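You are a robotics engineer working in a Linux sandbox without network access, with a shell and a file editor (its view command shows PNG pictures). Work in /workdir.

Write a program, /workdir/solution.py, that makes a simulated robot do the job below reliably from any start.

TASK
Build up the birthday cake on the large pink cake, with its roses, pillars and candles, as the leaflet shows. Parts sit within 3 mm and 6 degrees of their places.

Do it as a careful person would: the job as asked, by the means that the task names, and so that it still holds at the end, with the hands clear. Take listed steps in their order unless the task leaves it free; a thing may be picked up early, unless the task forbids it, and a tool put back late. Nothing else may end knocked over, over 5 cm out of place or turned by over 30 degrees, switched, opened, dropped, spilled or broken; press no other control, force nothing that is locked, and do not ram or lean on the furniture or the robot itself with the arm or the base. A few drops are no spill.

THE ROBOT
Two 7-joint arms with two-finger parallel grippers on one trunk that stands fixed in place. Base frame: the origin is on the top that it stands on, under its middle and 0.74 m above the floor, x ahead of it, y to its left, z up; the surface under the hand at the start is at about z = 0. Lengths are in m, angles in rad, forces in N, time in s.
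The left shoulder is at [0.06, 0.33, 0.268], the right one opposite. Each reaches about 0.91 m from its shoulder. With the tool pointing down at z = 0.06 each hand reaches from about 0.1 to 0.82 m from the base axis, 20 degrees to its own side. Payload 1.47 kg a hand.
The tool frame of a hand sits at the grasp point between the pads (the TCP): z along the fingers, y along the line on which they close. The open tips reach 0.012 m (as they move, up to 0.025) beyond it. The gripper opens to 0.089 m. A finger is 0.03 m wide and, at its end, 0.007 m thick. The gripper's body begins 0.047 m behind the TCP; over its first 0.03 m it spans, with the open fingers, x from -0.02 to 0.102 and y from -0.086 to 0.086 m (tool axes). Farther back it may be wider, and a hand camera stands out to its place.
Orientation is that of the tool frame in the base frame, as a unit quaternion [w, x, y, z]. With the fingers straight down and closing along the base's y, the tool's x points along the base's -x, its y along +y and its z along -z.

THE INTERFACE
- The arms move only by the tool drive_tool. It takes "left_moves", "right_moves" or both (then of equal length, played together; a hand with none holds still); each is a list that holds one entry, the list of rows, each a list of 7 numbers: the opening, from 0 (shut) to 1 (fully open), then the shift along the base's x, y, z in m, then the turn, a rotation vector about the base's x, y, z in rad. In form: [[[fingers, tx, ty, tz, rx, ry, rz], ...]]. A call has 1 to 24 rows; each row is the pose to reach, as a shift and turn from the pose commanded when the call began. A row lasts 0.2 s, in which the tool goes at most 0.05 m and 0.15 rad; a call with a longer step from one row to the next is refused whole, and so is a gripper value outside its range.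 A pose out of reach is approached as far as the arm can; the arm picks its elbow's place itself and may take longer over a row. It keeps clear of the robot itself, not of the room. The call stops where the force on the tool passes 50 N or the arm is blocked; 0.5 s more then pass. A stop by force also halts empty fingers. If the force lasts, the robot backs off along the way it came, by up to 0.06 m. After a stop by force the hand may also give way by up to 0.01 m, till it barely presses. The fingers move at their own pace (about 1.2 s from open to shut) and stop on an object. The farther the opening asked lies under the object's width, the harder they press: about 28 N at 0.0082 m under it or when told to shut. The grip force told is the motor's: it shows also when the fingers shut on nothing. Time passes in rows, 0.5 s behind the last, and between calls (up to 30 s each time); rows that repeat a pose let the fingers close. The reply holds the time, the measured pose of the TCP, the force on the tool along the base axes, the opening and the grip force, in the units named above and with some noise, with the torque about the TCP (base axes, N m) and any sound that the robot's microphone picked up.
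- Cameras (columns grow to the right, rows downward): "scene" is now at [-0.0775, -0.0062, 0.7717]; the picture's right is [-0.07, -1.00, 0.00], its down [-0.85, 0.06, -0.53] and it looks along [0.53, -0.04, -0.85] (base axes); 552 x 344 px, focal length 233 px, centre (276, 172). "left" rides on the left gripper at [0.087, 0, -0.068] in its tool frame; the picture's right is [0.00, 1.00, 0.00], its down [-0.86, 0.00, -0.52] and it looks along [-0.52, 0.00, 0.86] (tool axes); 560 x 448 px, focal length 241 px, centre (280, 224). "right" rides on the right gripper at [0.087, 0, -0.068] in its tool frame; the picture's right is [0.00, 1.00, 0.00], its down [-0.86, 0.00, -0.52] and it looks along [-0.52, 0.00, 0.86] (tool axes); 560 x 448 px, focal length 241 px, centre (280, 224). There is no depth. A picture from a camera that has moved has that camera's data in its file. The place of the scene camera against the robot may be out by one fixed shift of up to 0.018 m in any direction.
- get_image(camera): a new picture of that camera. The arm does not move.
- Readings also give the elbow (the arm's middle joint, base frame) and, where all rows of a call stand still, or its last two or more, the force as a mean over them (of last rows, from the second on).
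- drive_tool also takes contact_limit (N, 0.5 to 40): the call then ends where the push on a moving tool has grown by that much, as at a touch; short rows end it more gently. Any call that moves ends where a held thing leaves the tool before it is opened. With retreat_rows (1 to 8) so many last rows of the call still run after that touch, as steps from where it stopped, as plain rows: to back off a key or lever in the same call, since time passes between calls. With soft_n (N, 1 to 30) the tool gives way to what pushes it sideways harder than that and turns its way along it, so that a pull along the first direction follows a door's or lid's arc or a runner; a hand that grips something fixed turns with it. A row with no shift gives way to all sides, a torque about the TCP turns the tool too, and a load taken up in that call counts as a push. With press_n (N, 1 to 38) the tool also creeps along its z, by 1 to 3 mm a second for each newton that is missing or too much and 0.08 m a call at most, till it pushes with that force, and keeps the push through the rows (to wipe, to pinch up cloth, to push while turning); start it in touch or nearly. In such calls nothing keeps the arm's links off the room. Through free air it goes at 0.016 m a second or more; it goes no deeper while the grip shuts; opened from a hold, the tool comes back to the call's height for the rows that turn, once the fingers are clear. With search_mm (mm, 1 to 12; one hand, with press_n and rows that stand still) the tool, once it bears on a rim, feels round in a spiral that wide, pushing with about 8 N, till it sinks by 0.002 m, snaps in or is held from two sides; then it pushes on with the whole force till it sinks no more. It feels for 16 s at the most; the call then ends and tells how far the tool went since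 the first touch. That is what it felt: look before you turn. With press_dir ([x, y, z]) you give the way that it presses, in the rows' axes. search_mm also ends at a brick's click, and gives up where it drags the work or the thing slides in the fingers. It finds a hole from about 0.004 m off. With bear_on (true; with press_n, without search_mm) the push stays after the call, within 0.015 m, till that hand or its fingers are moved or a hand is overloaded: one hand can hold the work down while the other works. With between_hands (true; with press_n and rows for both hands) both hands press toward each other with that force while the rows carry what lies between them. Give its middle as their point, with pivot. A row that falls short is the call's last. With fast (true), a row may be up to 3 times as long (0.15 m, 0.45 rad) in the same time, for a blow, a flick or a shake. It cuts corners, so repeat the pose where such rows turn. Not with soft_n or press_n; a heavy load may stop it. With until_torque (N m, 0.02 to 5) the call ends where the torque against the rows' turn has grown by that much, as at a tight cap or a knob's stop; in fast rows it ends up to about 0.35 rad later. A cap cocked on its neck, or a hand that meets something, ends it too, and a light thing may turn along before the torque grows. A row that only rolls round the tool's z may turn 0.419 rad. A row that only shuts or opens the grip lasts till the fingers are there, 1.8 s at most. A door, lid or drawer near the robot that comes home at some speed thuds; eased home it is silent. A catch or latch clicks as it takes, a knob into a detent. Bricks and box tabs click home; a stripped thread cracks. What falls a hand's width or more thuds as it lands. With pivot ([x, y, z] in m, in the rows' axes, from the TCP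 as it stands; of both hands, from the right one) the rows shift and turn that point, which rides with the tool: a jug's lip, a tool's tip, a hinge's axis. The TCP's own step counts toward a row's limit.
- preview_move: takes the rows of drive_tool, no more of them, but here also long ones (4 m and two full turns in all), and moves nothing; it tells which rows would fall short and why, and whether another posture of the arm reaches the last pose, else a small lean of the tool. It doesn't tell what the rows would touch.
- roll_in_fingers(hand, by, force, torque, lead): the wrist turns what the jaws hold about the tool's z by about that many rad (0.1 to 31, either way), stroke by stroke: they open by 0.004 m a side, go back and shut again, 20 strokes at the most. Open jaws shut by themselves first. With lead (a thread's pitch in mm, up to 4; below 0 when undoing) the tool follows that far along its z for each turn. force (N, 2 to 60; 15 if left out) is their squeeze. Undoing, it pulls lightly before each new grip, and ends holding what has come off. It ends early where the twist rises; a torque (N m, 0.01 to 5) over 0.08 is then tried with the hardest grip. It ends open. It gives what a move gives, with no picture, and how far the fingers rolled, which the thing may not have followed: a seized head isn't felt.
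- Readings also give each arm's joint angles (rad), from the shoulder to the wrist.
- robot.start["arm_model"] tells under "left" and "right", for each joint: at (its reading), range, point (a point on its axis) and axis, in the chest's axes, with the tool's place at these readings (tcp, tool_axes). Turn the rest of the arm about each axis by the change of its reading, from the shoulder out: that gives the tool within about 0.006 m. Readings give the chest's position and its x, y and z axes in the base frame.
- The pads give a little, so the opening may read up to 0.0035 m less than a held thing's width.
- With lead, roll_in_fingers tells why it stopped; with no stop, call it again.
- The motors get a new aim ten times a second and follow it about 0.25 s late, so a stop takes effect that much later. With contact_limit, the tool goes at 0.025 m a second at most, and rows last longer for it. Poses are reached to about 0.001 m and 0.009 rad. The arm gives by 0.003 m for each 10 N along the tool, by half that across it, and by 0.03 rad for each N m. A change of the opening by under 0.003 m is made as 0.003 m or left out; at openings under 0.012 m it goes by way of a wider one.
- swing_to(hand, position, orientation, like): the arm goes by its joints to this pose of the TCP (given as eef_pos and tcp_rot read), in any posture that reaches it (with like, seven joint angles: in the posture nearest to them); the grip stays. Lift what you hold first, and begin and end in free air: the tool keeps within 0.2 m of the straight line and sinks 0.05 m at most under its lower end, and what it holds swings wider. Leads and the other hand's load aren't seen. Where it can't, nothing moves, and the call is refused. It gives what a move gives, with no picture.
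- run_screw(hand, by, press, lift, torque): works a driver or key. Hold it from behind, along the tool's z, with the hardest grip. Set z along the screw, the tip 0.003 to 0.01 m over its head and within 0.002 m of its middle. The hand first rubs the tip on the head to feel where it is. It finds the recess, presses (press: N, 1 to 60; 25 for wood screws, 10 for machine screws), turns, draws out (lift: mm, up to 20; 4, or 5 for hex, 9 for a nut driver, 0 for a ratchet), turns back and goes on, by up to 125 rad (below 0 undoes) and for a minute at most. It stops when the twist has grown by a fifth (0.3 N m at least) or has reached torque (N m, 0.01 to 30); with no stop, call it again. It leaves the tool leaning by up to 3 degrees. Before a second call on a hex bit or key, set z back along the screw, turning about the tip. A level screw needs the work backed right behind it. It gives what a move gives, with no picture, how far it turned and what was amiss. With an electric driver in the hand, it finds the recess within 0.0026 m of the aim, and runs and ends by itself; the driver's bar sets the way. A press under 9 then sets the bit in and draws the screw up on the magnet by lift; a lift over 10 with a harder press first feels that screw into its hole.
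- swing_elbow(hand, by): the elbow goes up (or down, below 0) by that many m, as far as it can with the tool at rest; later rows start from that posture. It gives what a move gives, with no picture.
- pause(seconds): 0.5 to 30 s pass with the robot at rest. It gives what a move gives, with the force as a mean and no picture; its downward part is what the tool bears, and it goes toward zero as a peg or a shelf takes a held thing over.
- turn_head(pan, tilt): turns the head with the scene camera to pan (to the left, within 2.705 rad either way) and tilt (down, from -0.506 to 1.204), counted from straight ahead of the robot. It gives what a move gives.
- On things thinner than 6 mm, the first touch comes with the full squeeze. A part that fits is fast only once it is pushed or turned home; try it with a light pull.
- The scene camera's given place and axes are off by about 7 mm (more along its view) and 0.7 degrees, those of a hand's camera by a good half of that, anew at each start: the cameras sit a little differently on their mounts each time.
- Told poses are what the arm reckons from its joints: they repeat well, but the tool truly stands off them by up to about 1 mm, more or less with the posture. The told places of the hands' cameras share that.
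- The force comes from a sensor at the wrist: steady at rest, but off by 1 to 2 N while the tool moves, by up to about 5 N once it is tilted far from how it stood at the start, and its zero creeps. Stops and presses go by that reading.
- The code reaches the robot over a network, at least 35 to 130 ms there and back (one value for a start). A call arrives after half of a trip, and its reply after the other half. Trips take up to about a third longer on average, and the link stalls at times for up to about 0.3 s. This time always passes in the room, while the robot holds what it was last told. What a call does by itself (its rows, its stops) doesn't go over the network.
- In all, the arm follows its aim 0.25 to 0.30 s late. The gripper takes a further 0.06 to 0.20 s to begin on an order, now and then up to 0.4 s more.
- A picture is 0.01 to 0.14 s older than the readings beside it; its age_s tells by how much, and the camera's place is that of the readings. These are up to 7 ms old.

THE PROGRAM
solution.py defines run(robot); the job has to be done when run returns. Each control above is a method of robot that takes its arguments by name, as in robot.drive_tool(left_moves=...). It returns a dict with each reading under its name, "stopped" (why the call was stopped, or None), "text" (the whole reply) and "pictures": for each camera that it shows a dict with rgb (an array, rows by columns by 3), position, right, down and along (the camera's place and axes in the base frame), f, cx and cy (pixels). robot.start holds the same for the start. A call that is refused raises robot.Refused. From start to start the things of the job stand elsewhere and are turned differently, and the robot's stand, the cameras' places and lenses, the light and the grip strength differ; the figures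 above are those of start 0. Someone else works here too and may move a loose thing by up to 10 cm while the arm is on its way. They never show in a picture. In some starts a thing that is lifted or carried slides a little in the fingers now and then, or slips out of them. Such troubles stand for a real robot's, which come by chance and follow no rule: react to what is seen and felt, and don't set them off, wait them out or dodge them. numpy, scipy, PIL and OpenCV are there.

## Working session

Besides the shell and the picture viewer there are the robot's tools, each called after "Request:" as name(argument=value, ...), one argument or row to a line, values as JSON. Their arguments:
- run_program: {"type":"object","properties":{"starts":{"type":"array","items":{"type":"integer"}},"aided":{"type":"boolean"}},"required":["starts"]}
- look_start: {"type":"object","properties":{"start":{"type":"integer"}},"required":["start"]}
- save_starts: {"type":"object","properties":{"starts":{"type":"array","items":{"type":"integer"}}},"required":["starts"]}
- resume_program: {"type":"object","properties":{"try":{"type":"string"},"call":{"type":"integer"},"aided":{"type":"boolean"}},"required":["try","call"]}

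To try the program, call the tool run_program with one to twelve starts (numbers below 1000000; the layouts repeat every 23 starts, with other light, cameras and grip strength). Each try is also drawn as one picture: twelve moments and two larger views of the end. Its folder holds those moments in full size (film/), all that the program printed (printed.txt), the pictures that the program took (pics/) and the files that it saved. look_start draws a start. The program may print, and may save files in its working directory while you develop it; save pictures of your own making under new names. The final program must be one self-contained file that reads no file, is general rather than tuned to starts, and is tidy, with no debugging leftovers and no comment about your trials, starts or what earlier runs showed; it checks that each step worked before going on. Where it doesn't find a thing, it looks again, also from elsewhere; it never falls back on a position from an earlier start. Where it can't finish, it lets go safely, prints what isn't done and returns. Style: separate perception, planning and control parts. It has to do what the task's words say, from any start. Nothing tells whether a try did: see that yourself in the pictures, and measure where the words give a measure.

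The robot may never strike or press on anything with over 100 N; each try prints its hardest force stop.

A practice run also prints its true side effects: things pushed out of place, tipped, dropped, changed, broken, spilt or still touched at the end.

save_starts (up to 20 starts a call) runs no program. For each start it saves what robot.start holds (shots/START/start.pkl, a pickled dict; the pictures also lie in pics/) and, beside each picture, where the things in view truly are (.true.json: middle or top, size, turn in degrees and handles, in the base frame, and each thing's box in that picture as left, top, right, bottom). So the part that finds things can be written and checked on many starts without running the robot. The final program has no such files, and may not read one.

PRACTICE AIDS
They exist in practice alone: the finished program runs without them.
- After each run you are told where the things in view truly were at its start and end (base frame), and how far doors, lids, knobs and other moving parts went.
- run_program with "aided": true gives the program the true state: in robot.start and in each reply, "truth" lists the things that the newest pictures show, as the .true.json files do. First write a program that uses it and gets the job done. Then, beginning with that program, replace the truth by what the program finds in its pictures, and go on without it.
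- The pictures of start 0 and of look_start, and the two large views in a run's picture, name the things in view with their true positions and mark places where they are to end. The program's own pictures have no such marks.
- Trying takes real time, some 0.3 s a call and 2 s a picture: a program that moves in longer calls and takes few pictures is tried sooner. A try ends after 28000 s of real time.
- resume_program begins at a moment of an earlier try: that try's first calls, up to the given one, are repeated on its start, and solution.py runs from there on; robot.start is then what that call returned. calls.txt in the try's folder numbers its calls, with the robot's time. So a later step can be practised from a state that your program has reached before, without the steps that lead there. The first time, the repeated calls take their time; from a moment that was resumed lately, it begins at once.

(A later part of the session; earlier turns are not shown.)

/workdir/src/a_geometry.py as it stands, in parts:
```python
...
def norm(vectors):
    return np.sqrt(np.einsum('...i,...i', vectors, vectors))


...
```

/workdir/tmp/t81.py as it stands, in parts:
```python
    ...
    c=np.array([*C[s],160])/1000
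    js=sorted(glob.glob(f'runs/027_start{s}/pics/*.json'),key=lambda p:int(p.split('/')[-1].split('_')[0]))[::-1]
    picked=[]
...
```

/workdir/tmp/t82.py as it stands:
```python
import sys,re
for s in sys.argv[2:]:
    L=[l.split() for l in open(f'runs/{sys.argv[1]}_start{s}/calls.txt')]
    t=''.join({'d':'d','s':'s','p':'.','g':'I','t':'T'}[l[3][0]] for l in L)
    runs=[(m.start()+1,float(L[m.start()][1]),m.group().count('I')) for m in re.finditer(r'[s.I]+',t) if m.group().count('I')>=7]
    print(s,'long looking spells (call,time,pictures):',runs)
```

Request:
run_program(
  starts=[27,40,101,102,104,105,107,110,111,116,118,121],
  aided=false,
)

```text
start 27: the program ran to its end; ended at 1467 s after 1009 calls; force stops 0; side effects: none; picture: runs/034_start27/film.png
truly, at the start (base frame, m): large pink cake middle [0.425, 0.157, 0.049], turned -90.0 degrees; spiked cake pillar middle [0.33, -0.004, 0.011], turned 177.0 degrees; spiked cake pillar middle [0.445, -0.194, 0.021], turned -35.0 degrees; spiked cake pillar middle [0.368, -0.047, 0.046], turned 27.0 degrees; spiked cake pillar middle [0.607, -0.28, 0.036], turned 52.0 degrees; red sugar rose middle [0.604, 0.022, 0.029], turned -162.0 degrees; yellow sugar rose middle [0.488, -0.168, 0.029], turned -160.0 degrees; red sugar rose middle [0.443, -0.262, 0.029], turned -82.0 degrees; yellow sugar rose middle [0.591, -0.066, 0.021], turned -115.0 degrees; red sugar rose middle [0.557, -0.276, 0.019], turned 152.0 degrees; yellow sugar rose middle [0.646, 0.147, 0.029], turned 5.0 degrees; separator plate middle [0.505, -0.04, 0.03], turned 90.0 degrees; small white cake middle [0.445, 0.44, 0.066], turned 90.0 degrees; gold candle holder middle [0.646, 0.22, 0.027], turned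 166.0 degrees; blue twist candle middle [0.62, 0.365, 0.039], turned 90.0 degrees; gold candle holder middle [0.573, 0.293, 0.027], turned 15.0 degrees
truly, at the end (base frame, m): large pink cake middle [0.425, 0.157, 0.049], turned -90.0 degrees; spiked cake pillar middle [0.454, 0.185, 0.101], turned 60.0 degrees; spiked cake pillar middle [0.453, 0.128, 0.101], turned 176.0 degrees; spiked cake pillar middle [0.397, 0.185, 0.101], turned 61.0 degrees; red sugar rose middle [0.36, 0.194, 0.086], turned 87.0 degrees; yellow sugar rose middle [0.361, 0.119, 0.086], turned -166.0 degrees; yellow sugar rose middle [0.49, 0.12, 0.086], turned 13.0 degrees; red sugar rose middle [0.49, 0.194, 0.086], turned 77.0 degrees; yellow sugar rose middle [0.425, 0.232, 0.086], turned 49.0 degrees; small white cake middle [0.425, 0.156, 0.17], turned 91.0 degrees; gold candle holder middle [0.404, 0.134, 0.196], turned -141.0 degrees; blue twist candle middle [0.404, 0.133, 0.228], turned -8.0 degrees; gold candle holder middle [0.403, 0.176, 0.196], turned -6.0 degrees; blue twist candle middle [0.403, 0.176, 0.228], turned 143.0 degrees; gold candle holder middle [0.447, 0.177, 0.196], turned -12.0 degrees; blue twist candle middle [0.447, 0.135, 0.229], turned 144.0 degrees
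The cake is built.

start 40: the program ran to its end; ended at 1229 s after 852 calls; force stops 0; side effects: none; picture: runs/034_start40/film.png
truly, at the start (base frame, m): large pink cake middle [0.465, -0.033, 0.049], turned 136.0 degrees; spiked cake pillar middle [0.685, -0.357, 0.021], turned -1.0 degrees; spiked cake pillar middle [0.653, -0.301, 0.021], turned 58.0 degrees; spiked cake pillar middle [0.689, -0.258, 0.021], turned -136.0 degrees; spiked cake pillar middle [0.626, -0.268, 0.021], turned 88.0 degrees; red sugar rose middle [0.659, -0.409, 0.029], turned 71.0 degrees; yellow sugar rose middle [0.587, -0.34, 0.029], turned -159.0 degrees; red sugar rose middle [0.658, -0.005, 0.019], turned 109.0 degrees; yellow sugar rose middle [0.66, -0.073, 0.029], turned 53.0 degrees; red sugar rose middle [0.747, -0.313, 0.029], turned -111.0 degrees; yellow sugar rose middle [0.503, -0.219, 0.029], turned -70.0 degrees; separator plate middle [0.602, -0.165, 0.03], turned 136.0 degrees; small white cake middle [0.215, 0.125, 0.066], turned 136.0 degrees; gold candle holder middle [0.328, 0.093, 0.027], turned 61.0 degrees; blue twist candle middle [0.39, 0.199, 0.039], turned 136.0 degrees; gold candle holder middle [0.271, -0.066, 0.017], turned 92.0 degrees
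truly, at the end (base frame, m): large pink cake middle [0.465, -0.033, 0.049], turned 136.0 degrees; spiked cake pillar middle [0.425, -0.034, 0.101], turned 47.0 degrees; spiked cake pillar middle [0.505, -0.033, 0.101], turned -170.0 degrees; spiked cake pillar middle [0.466, -0.073, 0.101], turned -111.0 degrees; spiked cake pillar middle [0.464, 0.007, 0.101], turned 166.0 degrees; red sugar rose middle [0.447, -0.106, 0.086], turned 112.0 degrees; yellow sugar rose middle [0.519, -0.085, 0.086], turned 53.0 degrees; red sugar rose middle [0.537, -0.012, 0.086], turned -17.0 degrees; yellow sugar rose middle [0.393, -0.054, 0.086], turned 165.0 degrees; red sugar rose middle [0.411, 0.019, 0.086], turned 174.0 degrees; yellow sugar rose middle [0.483, 0.04, 0.086], turned 74.0 degrees; small white cake middle [0.466, -0.033, 0.17], turned 135.0 degrees; gold candle holder middle [0.496, -0.033, 0.196], turned -51.0 degrees; blue twist candle middle [0.495, -0.033, 0.229], turned -169.0 degrees; gold candle holder middle [0.435, -0.033, 0.196], turned 69.0 degrees; blue twist candle middle [0.464, -0.003, 0.229], turned 129.0 degrees
The cake is built.

start 101: the program ran to its end; ended at 1341 s after 859 calls; force stops 0; side effects: none; picture: runs/034_start101/film.png
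truly, at the start (base frame, m): large pink cake middle [0.463, -0.032, 0.049], turned 135.0 degrees; spiked cake pillar middle [0.64, -0.078, 0.022], turned 151.0 degrees; spiked cake pillar middle [0.567, -0.204, 0.022], turned -58.0 degrees; spiked cake pillar middle [0.711, -0.161, 0.021], turned -133.0 degrees; spiked cake pillar middle [0.751, -0.207, 0.021], turned 54.0 degrees; yellow sugar rose middle [0.568, 0.09, 0.019], turned -74.0 degrees; red sugar rose middle [0.627, -0.239, 0.029], turned 180.0 degrees; yellow sugar rose middle [0.764, -0.261, 0.031], turned 135.0 degrees; red sugar rose middle [0.815, -0.256, 0.029], turned -105.0 degrees; yellow sugar rose middle [0.394, -0.172, 0.029], turned -69.0 degrees; separator plate middle [0.727, -0.377, 0.025], turned -74.0 degrees; small white cake middle [0.216, 0.131, 0.066], turned 135.0 degrees; gold candle holder middle [0.315, 0.077, 0.027], turned 45.0 degrees; blue twist candle middle [0.392, 0.202, 0.039], turned 135.0 degrees; gold candle holder middle [0.301, 0.003, 0.027], turned -74.0 degrees; blue twist candle middle [0.357, 0.237, 0.039], turned 135.0 degrees
truly, at the end (base frame, m): large pink cake middle [0.463, -0.032, 0.049], turned 135.0 degrees; spiked cake pillar middle [0.464, 0.009, 0.101], turned -52.0 degrees; spiked cake pillar middle [0.504, -0.032, 0.101], turned 174.0 degrees; red sugar rose middle [0.41, 0.021, 0.086], turned -94.0 degrees; yellow sugar rose middle [0.482, 0.041, 0.086], turned -150.0 degrees; red sugar rose middle [0.536, -0.012, 0.086], turned 164.0 degrees; yellow sugar rose middle [0.391, -0.051, 0.086], turned -136.0 degrees; small white cake middle [0.465, -0.031, 0.17], turned 134.0 degrees; gold candle holder middle [0.435, -0.03, 0.196],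 turned 115.0 degrees; blue twist candle middle [0.464, -0.002, 0.229], turned 7.0 degrees; gold candle holder middle [0.494, -0.032, 0.196], turned -53.0 degrees; blue twist candle middle [0.464, -0.062, 0.229], turned 174.0 degrees; gold candle holder middle [0.464, -0.062, 0.196], turned -25.0 degrees; blue twist candle middle [0.435, -0.03, 0.229], turned -112.0 degrees; gold candle holder middle [0.465, -0.002, 0.196], turned 32.0 degrees; blue twist candle middle [0.494, -0.031, 0.228], turned -83.0 degrees
The cake is built.

start 102: the program ran to its end; ended at 1365 s after 948 calls; force stops 0; side effects: none; picture: runs/034_start102/film.png
truly, at the start (base frame, m): large pink cake middle [0.487, -0.034, 0.049], turned 133.0 degrees; spiked cake pillar middle [0.707, -0.434, 0.014], turned 13.0 degrees; spiked cake pillar middle [0.605, -0.253, 0.021], turned -75.0 degrees; spiked cake pillar middle [0.703, -0.064, 0.02], turned 145.0 degrees; spiked cake pillar middle [0.408, -0.178, 0.036], turned -79.0 degrees; red sugar rose middle [0.689, -0.116, 0.029], turned -122.0 degrees; yellow sugar rose middle [0.518, -0.203, 0.029], turned 52.0 degrees; red sugar rose middle [0.737, -0.183, 0.024], turned 25.0 degrees; yellow sugar rose middle [0.67, -0.351, 0.029], turned -41.0 degrees; red sugar rose middle [0.734, -0.354, 0.029], turned -46.0 degrees; yellow sugar rose middle [0.739, -0.324, 0.029], turned 4.0 degrees; separator plate middle [0.617, -0.173, 0.03], turned 133.0 degrees; small white cake middle [0.246, 0.138, 0.066], turned 133.0 degrees; gold candle holder middle [0.26, -0.12, 0.008], turned 134.0 degrees; blue twist candle middle [0.426, 0.202, 0.039], turned 133.0 degrees; gold candle holder middle [0.442, 0.18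, 0.027], turned 38.0 degrees
truly, at the end (base frame, m): large pink cake middle [0.488, -0.034, 0.049], turned 133.0 degrees; spiked cake pillar middle [0.486, -0.074, 0.101], turned 7.0 degrees; spiked cake pillar middle [0.528, -0.035, 0.101], turned 29.0 degrees; spiked cake pillar middle [0.489, 0.006, 0.101], turned 6.0 degrees; spiked cake pillar middle [0.448, -0.032, 0.101], turned -133.0 degrees; red sugar rose middle [0.437, 0.021, 0.086], turned -17.0 degrees; yellow sugar rose middle [0.51, 0.038, 0.086], turned 89.0 degrees; red sugar rose middle [0.466, -0.105, 0.086], turned -123.0 degrees; yellow sugar rose middle [0.539, -0.089, 0.086], turned 19.0 degrees; red sugar rose middle [0.561, -0.017, 0.086], turned -102.0 degrees; yellow sugar rose middle [0.415, -0.05, 0.086], turned -86.0 degrees; small white cake middle [0.488, -0.034, 0.17], turned 132.0 degrees; gold candle holder middle [0.518, -0.036, 0.196], turned 146.0 degrees; blue twist candle middle [0.486, -0.064, 0.229], turned 92.0 degrees; gold candle holder middle [0.49, -0.004, 0.196], turned 132.0 degrees; blue twist candle middle [0.458, -0.033, 0.229], turned 61.0 degrees
The cake is built.

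start 104: the program ran to its end; ended at 1362 s after 939 calls; force stops 0; side effects: none; picture: runs/034_start104/film.png
truly, at the start (base frame, m): large pink cake middle [0.451, -0.032, 0.049], turned 135.0 degrees; spiked cake pillar middle [0.559, -0.409, 0.011], turned -131.0 degrees; spiked cake pillar middle [0.692, -0.116, 0.021], turned -31.0 degrees; spiked cake pillar middle [0.634, -0.292, 0.027], turned 140.0 degrees; spiked cake pillar middle [0.665, -0.291, 0.021], turned -157.0 degrees; red sugar rose middle [0.471, -0.23, 0.029], turned -146.0 degrees; yellow sugar rose middle [0.617, -0.262, 0.029], turned 129.0 degrees; red sugar rose middle [0.784, -0.148, 0.016], turned -14.0 degrees; red sugar rose middle [0.69, -0.245, 0.029], turned 126.0 degrees; yellow sugar rose middle [0.555, 0.061, 0.029], turned -43.0 degrees; separator plate middle [0.586, -0.166, 0.03], turned 135.0 degrees; small white cake middle [0.203, 0.131, 0.066], turned 135.0 degrees; blue twist candle middle [0.38, 0.201, 0.039], turned 135.0 degrees; gold candle holder middle [0.341, 0.071, 0.027], turned -147.0 degrees; blue twist candle middle [0.345, 0.237, 0.039], turned 135.0 degrees; blue twist candle middle [0.309, 0.272, 0.039], turned 135.0 degrees
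truly, at the end (base frame, m): large pink cake middle [0.451, -0.032, 0.049], turned 135.0 degrees; spiked cake pillar middle [0.451, 0.008, 0.101], turned -6.0 degrees; spiked cake pillar middle [0.451, -0.072, 0.101], turned -177.0 degrees; spiked cake pillar middle [0.491, -0.032, 0.101], turned -97.0 degrees; red sugar rose middle [0.432, -0.104, 0.086], turned -3.0 degrees; yellow sugar rose middle [0.379, -0.051, 0.086], turned 139.0 degrees; red sugar rose middle [0.524, -0.012, 0.086], turned -131.0 degrees; yellow sugar rose middle [0.504, -0.085, 0.086], turned -141.0 degrees; red sugar rose middle [0.398, 0.021, 0.086], turned 26.0 degrees; yellow sugar rose middle [0.471, 0.041, 0.086], turned -91.0 degrees; small white cake middle [0.452, -0.033, 0.17], turned 137.0 degrees; gold candle holder middle [0.421, -0.034, 0.196], turned 41.0 degrees; blue twist candle middle [0.451, -0.004, 0.229], turned 24.0 degrees; gold candle holder middle [0.481, -0.032, 0.196], turned -107.0 degrees; blue twist candle middle [0.452, -0.062, 0.229], turned -111.0 degrees; gold candle holder middle [0.451, -0.004, 0.196], turned -54.0 degrees
The cake is built.

start 105: the program ran to its end; ended at 1339 s after 912 calls; force stops 0; side effects: none; picture: runs/034_start105/film.png
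truly, at the start (base frame, m): large pink cake middle [0.428, -0.055, 0.049], turned 132.0 degrees; spiked cake pillar middle [0.579, -0.449, 0.019], turned -86.0 degrees; spiked cake pillar middle [0.643, -0.336, 0.022], turned -144.0 degrees; spiked cake pillar middle [0.586, -0.015, 0.019], turned -60.0 degrees; spiked cake pillar middle [0.599, -0.289, 0.022], turned 143.0 degrees; red sugar rose middle [0.664, -0.121, 0.029], turned 116.0 degrees; yellow sugar rose middle [0.672, -0.368, 0.029], turned 41.0 degrees; red sugar rose middle [0.772, -0.293, 0.029], turned 100.0 degrees; yellow sugar rose middle [0.447, -0.411, 0.014], turned -26.0 degrees; red sugar rose middle [0.641, -0.426, 0.029], turned 138.0 degrees; yellow sugar rose middle [0.802, -0.239, 0.016], turned 138.0 degrees; separator plate middle [0.556, -0.195, 0.03], turned 132.0 degrees; small white cake middle [0.188, 0.119, 0.066], turned 132.0 degrees; gold candle holder middle [0.581, -0.103, 0.027], turned 37.0 degrees; blue twist candle middle [0.368, 0.181, 0.039], turned 132.0 degrees; gold candle holder middle [0.327, 0.074, 0.027], turned 116.0 degrees
truly, at the end (base frame, m): large pink cake middle [0.428, -0.055, 0.049], turned 132.0 degrees; spiked cake pillar middle [0.426, -0.095, 0.101], turned 166.0 degrees; spiked cake pillar middle [0.429, -0.015, 0.101], turned -25.0 degrees; spiked cake pillar middle [0.388, -0.054, 0.101], turned 123.0 degrees; spiked cake pillar middle [0.467, -0.057, 0.101], turned 110.0 degrees; red sugar rose middle [0.501, -0.039, 0.086], turned 85.0 degrees; yellow sugar rose middle [0.354, -0.071, 0.086], turned -121.0 degrees; red sugar rose middle [0.405, -0.126, 0.086], turned -80.0 degrees; yellow sugar rose middle [0.478, -0.111, 0.086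], turned 56.0 degrees; red sugar rose middle [0.377, 0.001, 0.086], turned -19.0 degrees; yellow sugar rose middle [0.45, 0.017, 0.086], turned 0.0 degrees; small white cake middle [0.429, -0.055, 0.17], turned 130.0 degrees; gold candle holder middle [0.398, -0.052, 0.196], turned 128.0 degrees; blue twist candle middle [0.431, -0.025, 0.229], turned 104.0 degrees; gold candle holder middle [0.431, -0.025, 0.196], turned 24.0 degrees; gold candle holder middle [0.426, -0.084, 0.196], turned -65.0 degrees
The cake is built.

start 107: the program ran to its end; ended at 1190 s after 844 calls; force stops 0; side effects: none; picture: runs/034_start107/film.png
truly, at the start (base frame, m): large pink cake middle [0.463, -0.032, 0.049], turned 135.0 degrees; spiked cake pillar middle [0.469, -0.232, 0.021], turned 173.0 degrees; spiked cake pillar middle [0.714, -0.383, 0.036], turned -41.0 degrees; spiked cake pillar middle [0.385, -0.179, 0.036], turned -140.0 degrees; spiked cake pillar middle [0.508, -0.343, 0.011], turned 27.0 degrees; red sugar rose middle [0.683, -0.418, 0.019], turned 98.0 degrees; yellow sugar rose middle [0.76, -0.321, 0.029], turned -44.0 degrees; red sugar rose middle [0.825, -0.184, 0.029], turned -47.0 degrees; yellow sugar rose middle [0.663, -0.326, 0.029], turned -86.0 degrees; red sugar rose middle [0.675, -0.121, 0.029], turned 8.0 degrees; yellow sugar rose middle [0.668, -0.066, 0.029], turned -73.0 degrees; separator plate middle [0.598, -0.166, 0.03], turned 135.0 degrees; small white cake middle [0.216, 0.131, 0.066], turned 135.0 degrees; gold candle holder middle [0.414, 0.225, 0.027], turned 93.0 degrees; blue twist candle middle [0.392, 0.202, 0.039], turned 135.0 degrees; gold candle holder middle [0.588, 0.07, 0.017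], turned -99.0 degrees
truly, at the end (base frame, m): large pink cake middle [0.463, -0.032, 0.049], turned 135.0 degrees; spiked cake pillar middle [0.503, -0.032, 0.101], turned -22.0 degrees; spiked cake pillar middle [0.463, 0.008, 0.101], turned 7.0 degrees; spiked cake pillar middle [0.463, -0.072, 0.101], turned -48.0 degrees; red sugar rose middle [0.536, -0.013, 0.086], turned 154.0 degrees; yellow sugar rose middle [0.516, -0.085, 0.086], turned 14.0 degrees; red sugar rose middle [0.41, 0.022, 0.086], turned 45.0 degrees; yellow sugar rose middle [0.391, -0.051, 0.086], turned -31.0 degrees; red sugar rose middle [0.444, -0.104, 0.086], turned -22.0 degrees; yellow sugar rose middle [0.483, 0.041, 0.086], turned -88.0 degrees; small white cake middle [0.463, -0.031, 0.17], turned 135.0 degrees; blue twist candle middle [0.493, -0.031, 0.229], turned 142.0 degrees; gold candle holder middle [0.433, -0.031, 0.196], turned -115.0 degrees; blue twist candle middle [0.432, -0.031, 0.229], turned -113.0 degrees; gold candle holder middle [0.493, -0.031, 0.196], turned 78.0 degrees; blue twist candle middle [0.463, -0.002, 0.229], turned 82.0 degrees
The cake is built.

start 110: the program ran to its end; ended at 1404 s after 938 calls; force stops 0; side effects: none; picture: runs/034_start110/film.png
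truly, at the start (base frame, m): large pink cake middle [0.5, 0.041, 0.049], turned 43.0 degrees; spiked cake pillar middle [0.707, -0.363, 0.021], turned -169.0 degrees; spiked cake pillar middle [0.575, -0.339, 0.021], turned -120.0 degrees; spiked cake pillar middle [0.729, -0.079, 0.019], turned 90.0 degrees; spiked cake pillar middle [0.691, -0.021, 0.014], turned -41.0 degrees; red sugar rose middle [0.744, -0.322, 0.029], turned -92.0 degrees; yellow sugar rose middle [0.643, -0.059, 0.029], turned -146.0 degrees; red sugar rose middle [0.689, -0.119, 0.029], turned 105.0 degrees; yellow sugar rose middle [0.632, -0.438, 0.01], turned 136.0 degrees; red sugar rose middle [0.458, -0.235, 0.029], turned 170.0 degrees; yellow sugar rose middle [0.852, -0.227, 0.029], turned 133.0 degrees; separator plate middle [0.598, -0.166, 0.03], turned 135.0 degrees; small white cake middle [0.216, 0.131, 0.066], turned 135.0 degrees; gold candle holder middle [0.391, 0.313, 0.017], turned 57.0 degrees; blue twist candle middle [0.392, 0.202, 0.039], turned 135.0 degrees; gold candle holder middle [0.244, -0.015, 0.027], turned 42.0 degrees
truly, at the end (base frame, m): large pink cake middle [0.5, 0.041, 0.049], turned 43.0 degrees; spiked cake pillar middle [0.54, 0.039, 0.101], turned -114.0 degrees; spiked cake pillar middle [0.46, 0.042, 0.101], turned 125.0 degrees; spiked cake pillar middle [0.501, 0.08, 0.101], turned 111.0 degrees; red sugar rose middle [0.428, 0.063, 0.086], turned 6.0 degrees; yellow sugar rose middle [0.571, 0.019, 0.086], turned -1.0 degrees; yellow sugar rose middle [0.482, 0.114, 0.086], turned -131.0 degrees; small white cake middle [0.501, 0.041, 0.17], turned 134.0 degrees; gold candle holder middle [0.53, 0.04, 0.196], turned 1.0 degrees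; blue twist candle middle [0.53, 0.039, 0.228], turned 92.0 degrees; gold candle holder middle [0.501, 0.071, 0.196], turned 22.0 degrees; blue twist candle middle [0.5, 0.011, 0.229], turned 172.0 degrees; gold candle holder middle [0.47, 0.041, 0.196], turned 128.0 degrees; blue twist candle middle [0.47, 0.041, 0.229], turned 66.0 degrees; gold candle holder middle [0.5, 0.011, 0.196], turned 122.0 degrees; blue twist candle middle [0.501, 0.071, 0.229], turned 65.0 degrees
The cake is built.

start 111: the program ran to its end; ended at 1355 s after 950 calls; force stops 0; side effects: none; picture: runs/034_start111/film.png
truly, at the start (base frame, m): large pink cake middle [0.497, 0.161, 0.049], turned 88.0 degrees; spiked cake pillar middle [0.469, -0.227, 0.022], turned 110.0 degrees; spiked cake pillar middle [0.408, -0.285, 0.011], turned 104.0 degrees; spiked cake pillar middle [0.43, -0.153, 0.021], turned -63.0 degrees; spiked cake pillar middle [0.493, -0.157, 0.021], turned -170.0 degrees; red sugar rose middle [0.286, -0.171, 0.011], turned 93.0 degrees; yellow sugar rose middle [0.513, -0.207, 0.028], turned -137.0 degrees; red sugar rose middle [0.656, 0.156, 0.019], turned -120.0 degrees; yellow sugar rose middle [0.613, -0.073, 0.029], turned 174.0 degrees; red sugar rose middle [0.403, 0.002, 0.029], turned 113.0 degrees; yellow sugar rose middle [0.622, -0.181, 0.029], turned -63.0 degrees; separator plate middle [0.491, -0.029, 0.03], turned 88.0 degrees; small white cake middle [0.448, 0.452, 0.066], turned 88.0 degrees; gold candle holder middle [0.459, 0.339, 0.027], turned -143.0 degrees; blue twist candle middle [0.62, 0.371, 0.039], turned 88.0 degrees; gold candle holder middle [0.664, 0.423, 0.017], turned 51.0 degrees
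truly, at the end (base frame, m): large pink cake middle [0.497, 0.16, 0.049], turned 88.0 degrees; spiked cake pillar middle [0.47, 0.189, 0.101], turned -24.0 degrees; spiked cake pillar middle [0.527, 0.187, 0.101], turned 8.0 degrees; red sugar rose middle [0.561, 0.12, 0.086], turned -104.0 degrees; yellow sugar rose middle [0.563, 0.195, 0.086], turned -42.0 degrees; red sugar rose middle [0.5, 0.236, 0.086], turned -53.0 degrees; yellow sugar rose middle [0.434, 0.2, 0.086], turned -27.0 degrees; small white cake middle [0.497, 0.16, 0.17], turned 86.0 degrees; gold candle holder middle [0.519, 0.18, 0.196], turned 57.0 degrees; blue twist candle middle [0.474, 0.141, 0.229], turned 166.0 degrees; gold candle holder middle [0.517, 0.137, 0.196], turned -50.0 degrees; blue twist candle middle [0.517, 0.137, 0.229], turned -2.0 degrees; gold candle holder middle [0.474, 0.141, 0.196], turned -101.0 degrees; blue twist candle middle [0.52, 0.18, 0.229], turned 165.0 degrees; gold candle holder middle [0.477, 0.183, 0.196], turned 175.0 degrees; blue twist candle middle [0.477, 0.183, 0.229], turned 136.0 degrees
The cake is built.

start 116: the program ran to its end; ended at 1234 s after 881 calls; force stops 0; side effects: none; picture: runs/034_start116/film.png
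truly, at the start (base frame, m): large pink cake middle [0.463, -0.021, 0.049], turned 134.0 degrees; spiked cake pillar middle [0.545, -0.332, 0.036], turned 128.0 degrees; spiked cake pillar middle [0.637, -0.428, 0.036], turned -59.0 degrees; spiked cake pillar middle [0.773, -0.084, 0.011], turned -137.0 degrees; spiked cake pillar middle [0.651, -0.284, 0.021], turned 132.0 degrees; red sugar rose middle [0.848, -0.246, 0.019], turned -64.0 degrees; yellow sugar rose middle [0.695, -0.067, 0.029], turned -57.0 degrees; red sugar rose middle [0.711, -0.299, 0.029], turned 82.0 degrees; yellow sugar rose middle [0.75, -0.336, 0.019], turned -157.0 degrees; red sugar rose middle [0.496, -0.255, 0.029], turned -143.0 degrees; yellow sugar rose middle [0.416, -0.187, 0.029], turned 101.0 degrees; separator plate middle [0.595, -0.158, 0.03], turned 134.0 degrees; small white cake middle [0.219, 0.146, 0.066], turned 134.0 degrees; gold candle holder middle [0.298, 0.01, 0.027], turned 143.0 degrees; blue twist candle middle [0.397, 0.214, 0.039], turned 134.0 degrees; gold candle holder middle [0.315, 0.068, 0.027], turned 36.0 degrees
truly, at the end (base frame, m): large pink cake middle [0.463, -0.021, 0.049], turned 134.0 degrees; spiked cake pillar middle [0.423, -0.02, 0.101], turned -140.0 degrees; spiked cake pillar middle [0.464, 0.019, 0.101], turned -7.0 degrees; spiked cake pillar middle [0.504, -0.022, 0.101], turned 142.0 degrees; red sugar rose middle [0.411, 0.033, 0.086], turned 46.0 degrees; yellow sugar rose middle [0.39, -0.039, 0.086], turned 81.0 degrees; red sugar rose middle [0.536, -0.003, 0.086], turned 147.0 degrees; yellow sugar rose middle [0.515, -0.075, 0.086], turned -102.0 degrees; red sugar rose middle [0.443, -0.093, 0.086], turned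 -31.0 degrees; yellow sugar rose middle [0.484, 0.051, 0.086], turned -163.0 degrees; small white cake middle [0.464, -0.022, 0.17], turned 133.0 degrees; gold candle holder middle [0.494, -0.023, 0.196], turned -151.0 degrees; blue twist candle middle [0.463, -0.052, 0.229], turned 171.0 degrees; gold candle holder middle [0.465, 0.008, 0.196], turned 156.0 degrees; blue twist candle middle [0.434, -0.021, 0.229], turned 169.0 degrees; gold candle holder middle [0.463, -0.051, 0.196], turned -147.0 degrees
The cake is built.

start 118: the program ran to its end; ended at 1223 s after 843 calls; force stops 0; side effects: none; picture: runs/034_start118/film.png
truly, at the start (base frame, m): large pink cake middle [0.463, -0.032, 0.049], turned 135.0 degrees; spiked cake pillar middle [0.429, -0.236, 0.014], turned -23.0 degrees; spiked cake pillar middle [0.404, -0.177, 0.019], turned 152.0 degrees; spiked cake pillar middle [0.569, -0.234, 0.021], turned 46.0 degrees; spiked cake pillar middle [0.578, -0.368, 0.036], turned -131.0 degrees; red sugar rose middle [0.679, -0.401, 0.029], turned -12.0 degrees; yellow sugar rose middle [0.82, -0.166, 0.019], turned -25.0 degrees; red sugar rose middle [0.761, -0.314, 0.029], turned -71.0 degrees; yellow sugar rose middle [0.632, -0.3, 0.029], turned 85.0 degrees; red sugar rose middle [0.648, -0.007, 0.029], turned 141.0 degrees; yellow sugar rose middle [0.689, -0.061, 0.029], turned -42.0 degrees; separator plate middle [0.598, -0.166, 0.03], turned 135.0 degrees; small white cake middle [0.216, 0.131, 0.066], turned 135.0 degrees; gold candle holder middle [0.487, 0.142, 0.027], turned 162.0 degrees; blue twist candle middle [0.392, 0.202, 0.039], turned 135.0 degrees; blue twist candle middle [0.357, 0.237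, 0.039], turned 135.0 degrees
truly, at the end (base frame, m): large pink cake middle [0.463, -0.032, 0.049], turned 135.0 degrees; spiked cake pillar middle [0.463, -0.072, 0.101], turned 24.0 degrees; spiked cake pillar middle [0.463, 0.009, 0.101], turned -52.0 degrees; spiked cake pillar middle [0.503, -0.032, 0.101], turned 36.0 degrees; red sugar rose middle [0.444, -0.103, 0.086], turned 119.0 degrees; yellow sugar rose middle [0.391, -0.051, 0.086], turned 54.0 degrees; red sugar rose middle [0.41, 0.021, 0.086], turned -47.0 degrees; yellow sugar rose middle [0.482, 0.041, 0.086], turned 129.0 degrees; red sugar rose middle [0.536, -0.012, 0.086], turned 22.0 degrees; yellow sugar rose middle [0.517, -0.085, 0.086], turned 16.0 degrees; small white cake middle [0.462, -0.031, 0.17], turned 134.0 degrees; gold candle holder middle [0.492, -0.033, 0.196], turned 9.0 degrees; blue twist candle middle [0.492, -0.032, 0.229], turned -82.0 degrees; gold candle holder middle [0.462, -0.061, 0.196], turned 145.0 degrees; blue twist candle middle [0.462, -0.061, 0.229], turned 176.0 degrees; gold candle holder middle [0.431, -0.03, 0.196], turned -171.0 degrees
The cake is built.

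start 121: the program ran to its end; ended at 1419 s after 959 calls; force stops 0; side effects: none; picture: runs/034_start121/film.png
truly, at the start (base frame, m): large pink cake middle [0.519, 0.191, 0.049], turned 3.0 degrees; spiked cake pillar middle [0.535, -0.337, 0.011], turned 108.0 degrees; spiked cake pillar middle [0.489, -0.127, 0.021], turned 53.0 degrees; spiked cake pillar middle [0.586, -0.248, 0.02], turned -11.0 degrees; spiked cake pillar middle [0.325, -0.075, 0.011], turned -175.0 degrees; red sugar rose middle [0.398, -0.277, 0.019], turned -120.0 degrees; yellow sugar rose middle [0.457, -0.242, 0.029], turned 14.0 degrees; red sugar rose middle [0.435, -0.185, 0.029], turned 172.0 degrees; yellow sugar rose middle [0.633, -0.056, 0.029], turned 0.0 degrees; red sugar rose middle [0.611, -0.318, 0.011], turned -12.0 degrees; yellow sugar rose middle [0.617, -0.006, 0.029], turned -157.0 degrees; separator plate middle [0.505, -0.04, 0.03], turned 90.0 degrees; small white cake middle [0.445, 0.44, 0.066], turned 90.0 degrees; gold candle holder middle [0.273, 0.286, 0.008], turned 83.0 degrees; blue twist candle middle [0.62, 0.365, 0.039], turned 90.0 degrees; gold candle holder middle [0.363, 0.22, 0.027], turned -88.0 degrees
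truly, at the end (base frame, m): large pink cake middle [0.519, 0.191, 0.049], turned 3.0 degrees; spiked cake pillar middle [0.546, 0.22, 0.101], turned 151.0 degrees; spiked cake pillar middle [0.549, 0.164, 0.101], turned 175.0 degrees; red sugar rose middle [0.485, 0.124, 0.086], turned -147.0 degrees; yellow sugar rose middle [0.559, 0.127, 0.086], turned 137.0 degrees; red sugar rose middle [0.478, 0.254, 0.086], turned 27.0 degrees; yellow sugar rose middle [0.553, 0.257, 0.086], turned -121.0 degrees; red sugar rose middle [0.594, 0.194, 0.086], turned -172.0 degrees; yellow sugar rose middle [0.444, 0.187, 0.086], turned -174.0 degrees; small white cake middle [0.519, 0.19, 0.17], turned 89.0 degrees; gold candle holder middle [0.54, 0.168, 0.196], turned 158.0 degrees; blue twist candle middle [0.541, 0.168, 0.229], turned -129.0 degrees; gold candle holder middle [0.54, 0.211, 0.196], turned 83.0 degrees; blue twist candle middle [0.498, 0.168, 0.229], turned -9.0 degrees; gold candle holder middle [0.499, 0.211, 0.196], turned -144.0 degrees; blue twist candle middle [0.499, 0.21, 0.229], turned 6.0 degrees
The cake is built.
```

```bash
cd /workdir && cat > tmp/t90.py <<'EOF'
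import numpy as np
D={
27:((425,157,-90),(425,156,91),[(454,185),(453,128),(397,185)],[(360,194),(361,119),(490,120),(490,194),(425,232)],[(404,134),(404,133),(403,176),(447,177),(447,135)]),
40:((465,-33,136),(466,-33,135),[(425,-34),(505,-33),(466,-73),(464,7)],[(447,-106),(519,-85),(537,-12),(393,-54),(411,19),(483,40)],[(496,-33),(495,-33),(435,-33),(464,-3)]),
101:((463,-32,135),(465,-31,134),[(464,9),(504,-32)],[(410,21),(482,41),(536,-12),(391,-51)],[(435,-30),(464,-2),(494,-32),(464,-62),(465,-2),(494,-31)]),
102:((488,-34,133),(488,-34,132),[(486,-74),(528,-35),(489,6),(448,-32)],[(437,21),(510,38),(466,-105),(539,-89),(561,-17),(415,-50)],[(518,-36),(486,-64),(490,-4),(458,-33)]),
104:((451,-32,135),(452,-33,137),[(451,8),(451,-72),(491,-32)],[(432,-104),(379,-51),(524,-12),(504,-85),(398,21),(471,41)],[(421,-34),(451,-4),(481,-32),(452,-62)]),
105:((428,-55,132),(429,-55,130),[(426,-95),(429,-15),(388,-54),(467,-57)],[(501,-39),(354,-71),(405,-126),(478,-111),(377,1),(450,17)],[(398,-52),(431,-25),(426,-84)]),
107:((463,-32,135),(463,-31,135),[(503,-32),(463,8),(463,-72)],[(536,-13),(516,-85),(410,22),(391,-51),(444,-104),(483,41)],[(493,-31),(433,-31),(432,-31),(463,-2)]),
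110:((500,41,43),(501,41,134),[(540,39),(460,42),(501,80)],[(428,63),(571,19),(482,114)],[(530,40),(530,39),(501,71),(500,11),(470,41)]),
111:((497,160,88),(497,160,86),[(470,189),(527,187)],[(561,120),(563,195),(500,236),(434,200)],[(519,180),(474,141),(517,137),(520,180),(477,183)]),
116:((463,-21,134),(464,-22,133),[(423,-20),(464,19),(504,-22)],[(411,33),(390,-39),(536,-3),(515,-75),(443,-93),(484,51)],[(494,-23),(463,-52),(465,8),(434,-21),(463,-51)]),
118:((463,-32,135),(462,-31,134),[(463,-72),(463,9),(503,-32)],[(444,-103),(391,-51),(410,21),(482,41),(536,-12),(517,-85)],[(492,-33),(492,-32),(462,-61),(431,-30)]),
121:((519,191,3),(519,190,89),[(546,220),(549,164)],[(485,124),(559,127),(478,254),(553,257),(594,194),(444,187)],[(540,168),(541,168),(540,211),(498,168),(499,211),(499,210)])}
if __name__=='__main__':
  for s,(b,sm,pi,ro,ca) in D.items():
    c=np.array(b[:2])
    def e(P,r,n,f):
        a=np.radians(b[2]+f+360*np.arange(n)/n); N=c+r*np.c_[np.cos(a),np.sin(a)]
        return max(np.linalg.norm(N-p,axis=1).min() for p in P)
    print(s,'rose %.1f pillar %.1f small %.1f (%d deg) holder/candle %.1f'%(e(ro,75,12,0),e(pi,40,4,45),np.linalg.norm(c-sm[:2]),(sm[2]-b[2]+45)%90-45,e(ca,30,4,45)))
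EOF
python3 tmp/t90.py; python3 tmp/t82.py 034 27 40 101 102 104 105 107 110 111 116 118 121
sed -e "s/^C=.*/from t90 import D; C={k:v[0][:2] for k,v in D.items()}/" -e "s/027_start/034_start/" tmp/t81.py > tmp/t91.py; python3 tmp/t91.py 27 40 101 102 104 105; cp tmp/m.png tmp/m2.png;  python3 tmp/t91.py 107 110 111 116 118 121
```

```text
27 rose 1.1 pillar 0.8 small 1.0 (1 deg) holder/candle 2.8
40 rose 0.3 pillar 0.7 small 1.0 (-1 deg) holder/candle 1.1
101 rose 0.8 pillar 1.4 small 2.2 (-1 deg) holder/candle 2.8
102 rose 0.9 pillar 0.6 small 0.0 (-1 deg) holder/candle 1.0
104 rose 0.8 pillar 0.0 small 1.4 (2 deg) holder/candle 2.0
105 rose 1.4 pillar 1.1 small 1.0 (-2 deg) holder/candle 1.4
107 rose 1.0 pillar 0.0 small 1.0 (0 deg) holder/candle 1.4
110 rose 1.1 pillar 1.1 small 1.0 (1 deg) holder/candle 1.0
111 rose 1.1 pillar 0.8 small 0.0 (-2 deg) holder/candle 1.8
116 rose 0.7 pillar 1.1 small 1.4 (-1 deg) holder/candle 1.8
118 rose 1.5 pillar 1.0 small 1.4 (-1 deg) holder/candle 2.8
121 rose 1.4 pillar 0.8 small 1.0 (-4 deg) holder/candle 3.2
27 long looking spells (call,time,pictures): [(1, 5.8, 20), (685, 1047.1, 8)]
40 long looking spells (call,time,pictures): [(1, 3.6, 20), (274, 415.7, 7)]
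101 long looking spells (call,time,pictures): [(1, 3.7, 20), (280, 442.6, 7)]
102 long looking spells (call,time,pictures): [(1, 5.9, 20), (153, 258.0, 10)]
104 long looking spells (call,time,pictures): [(1, 4.8, 20), (327, 509.5, 17)]
105 long looking spells (call,time,pictures): [(1, 4.8, 20)]
107 long looking spells (call,time,pictures): [(1, 4.7, 20)]
110 long looking spells (call,time,pictures): [(1, 5.1, 20)]
111 long looking spells (call,time,pictures): [(1, 2.9, 20), (182, 290.4, 9), (544, 813.8, 8)]
116 long looking spells (call,time,pictures): [(1, 4.9, 20)]
118 long looking spells (call,time,pictures): [(1, 3.5, 20)]
121 long looking spells (call,time,pictures): [(1, 4.7, 20), (175, 297.7, 7)]
```

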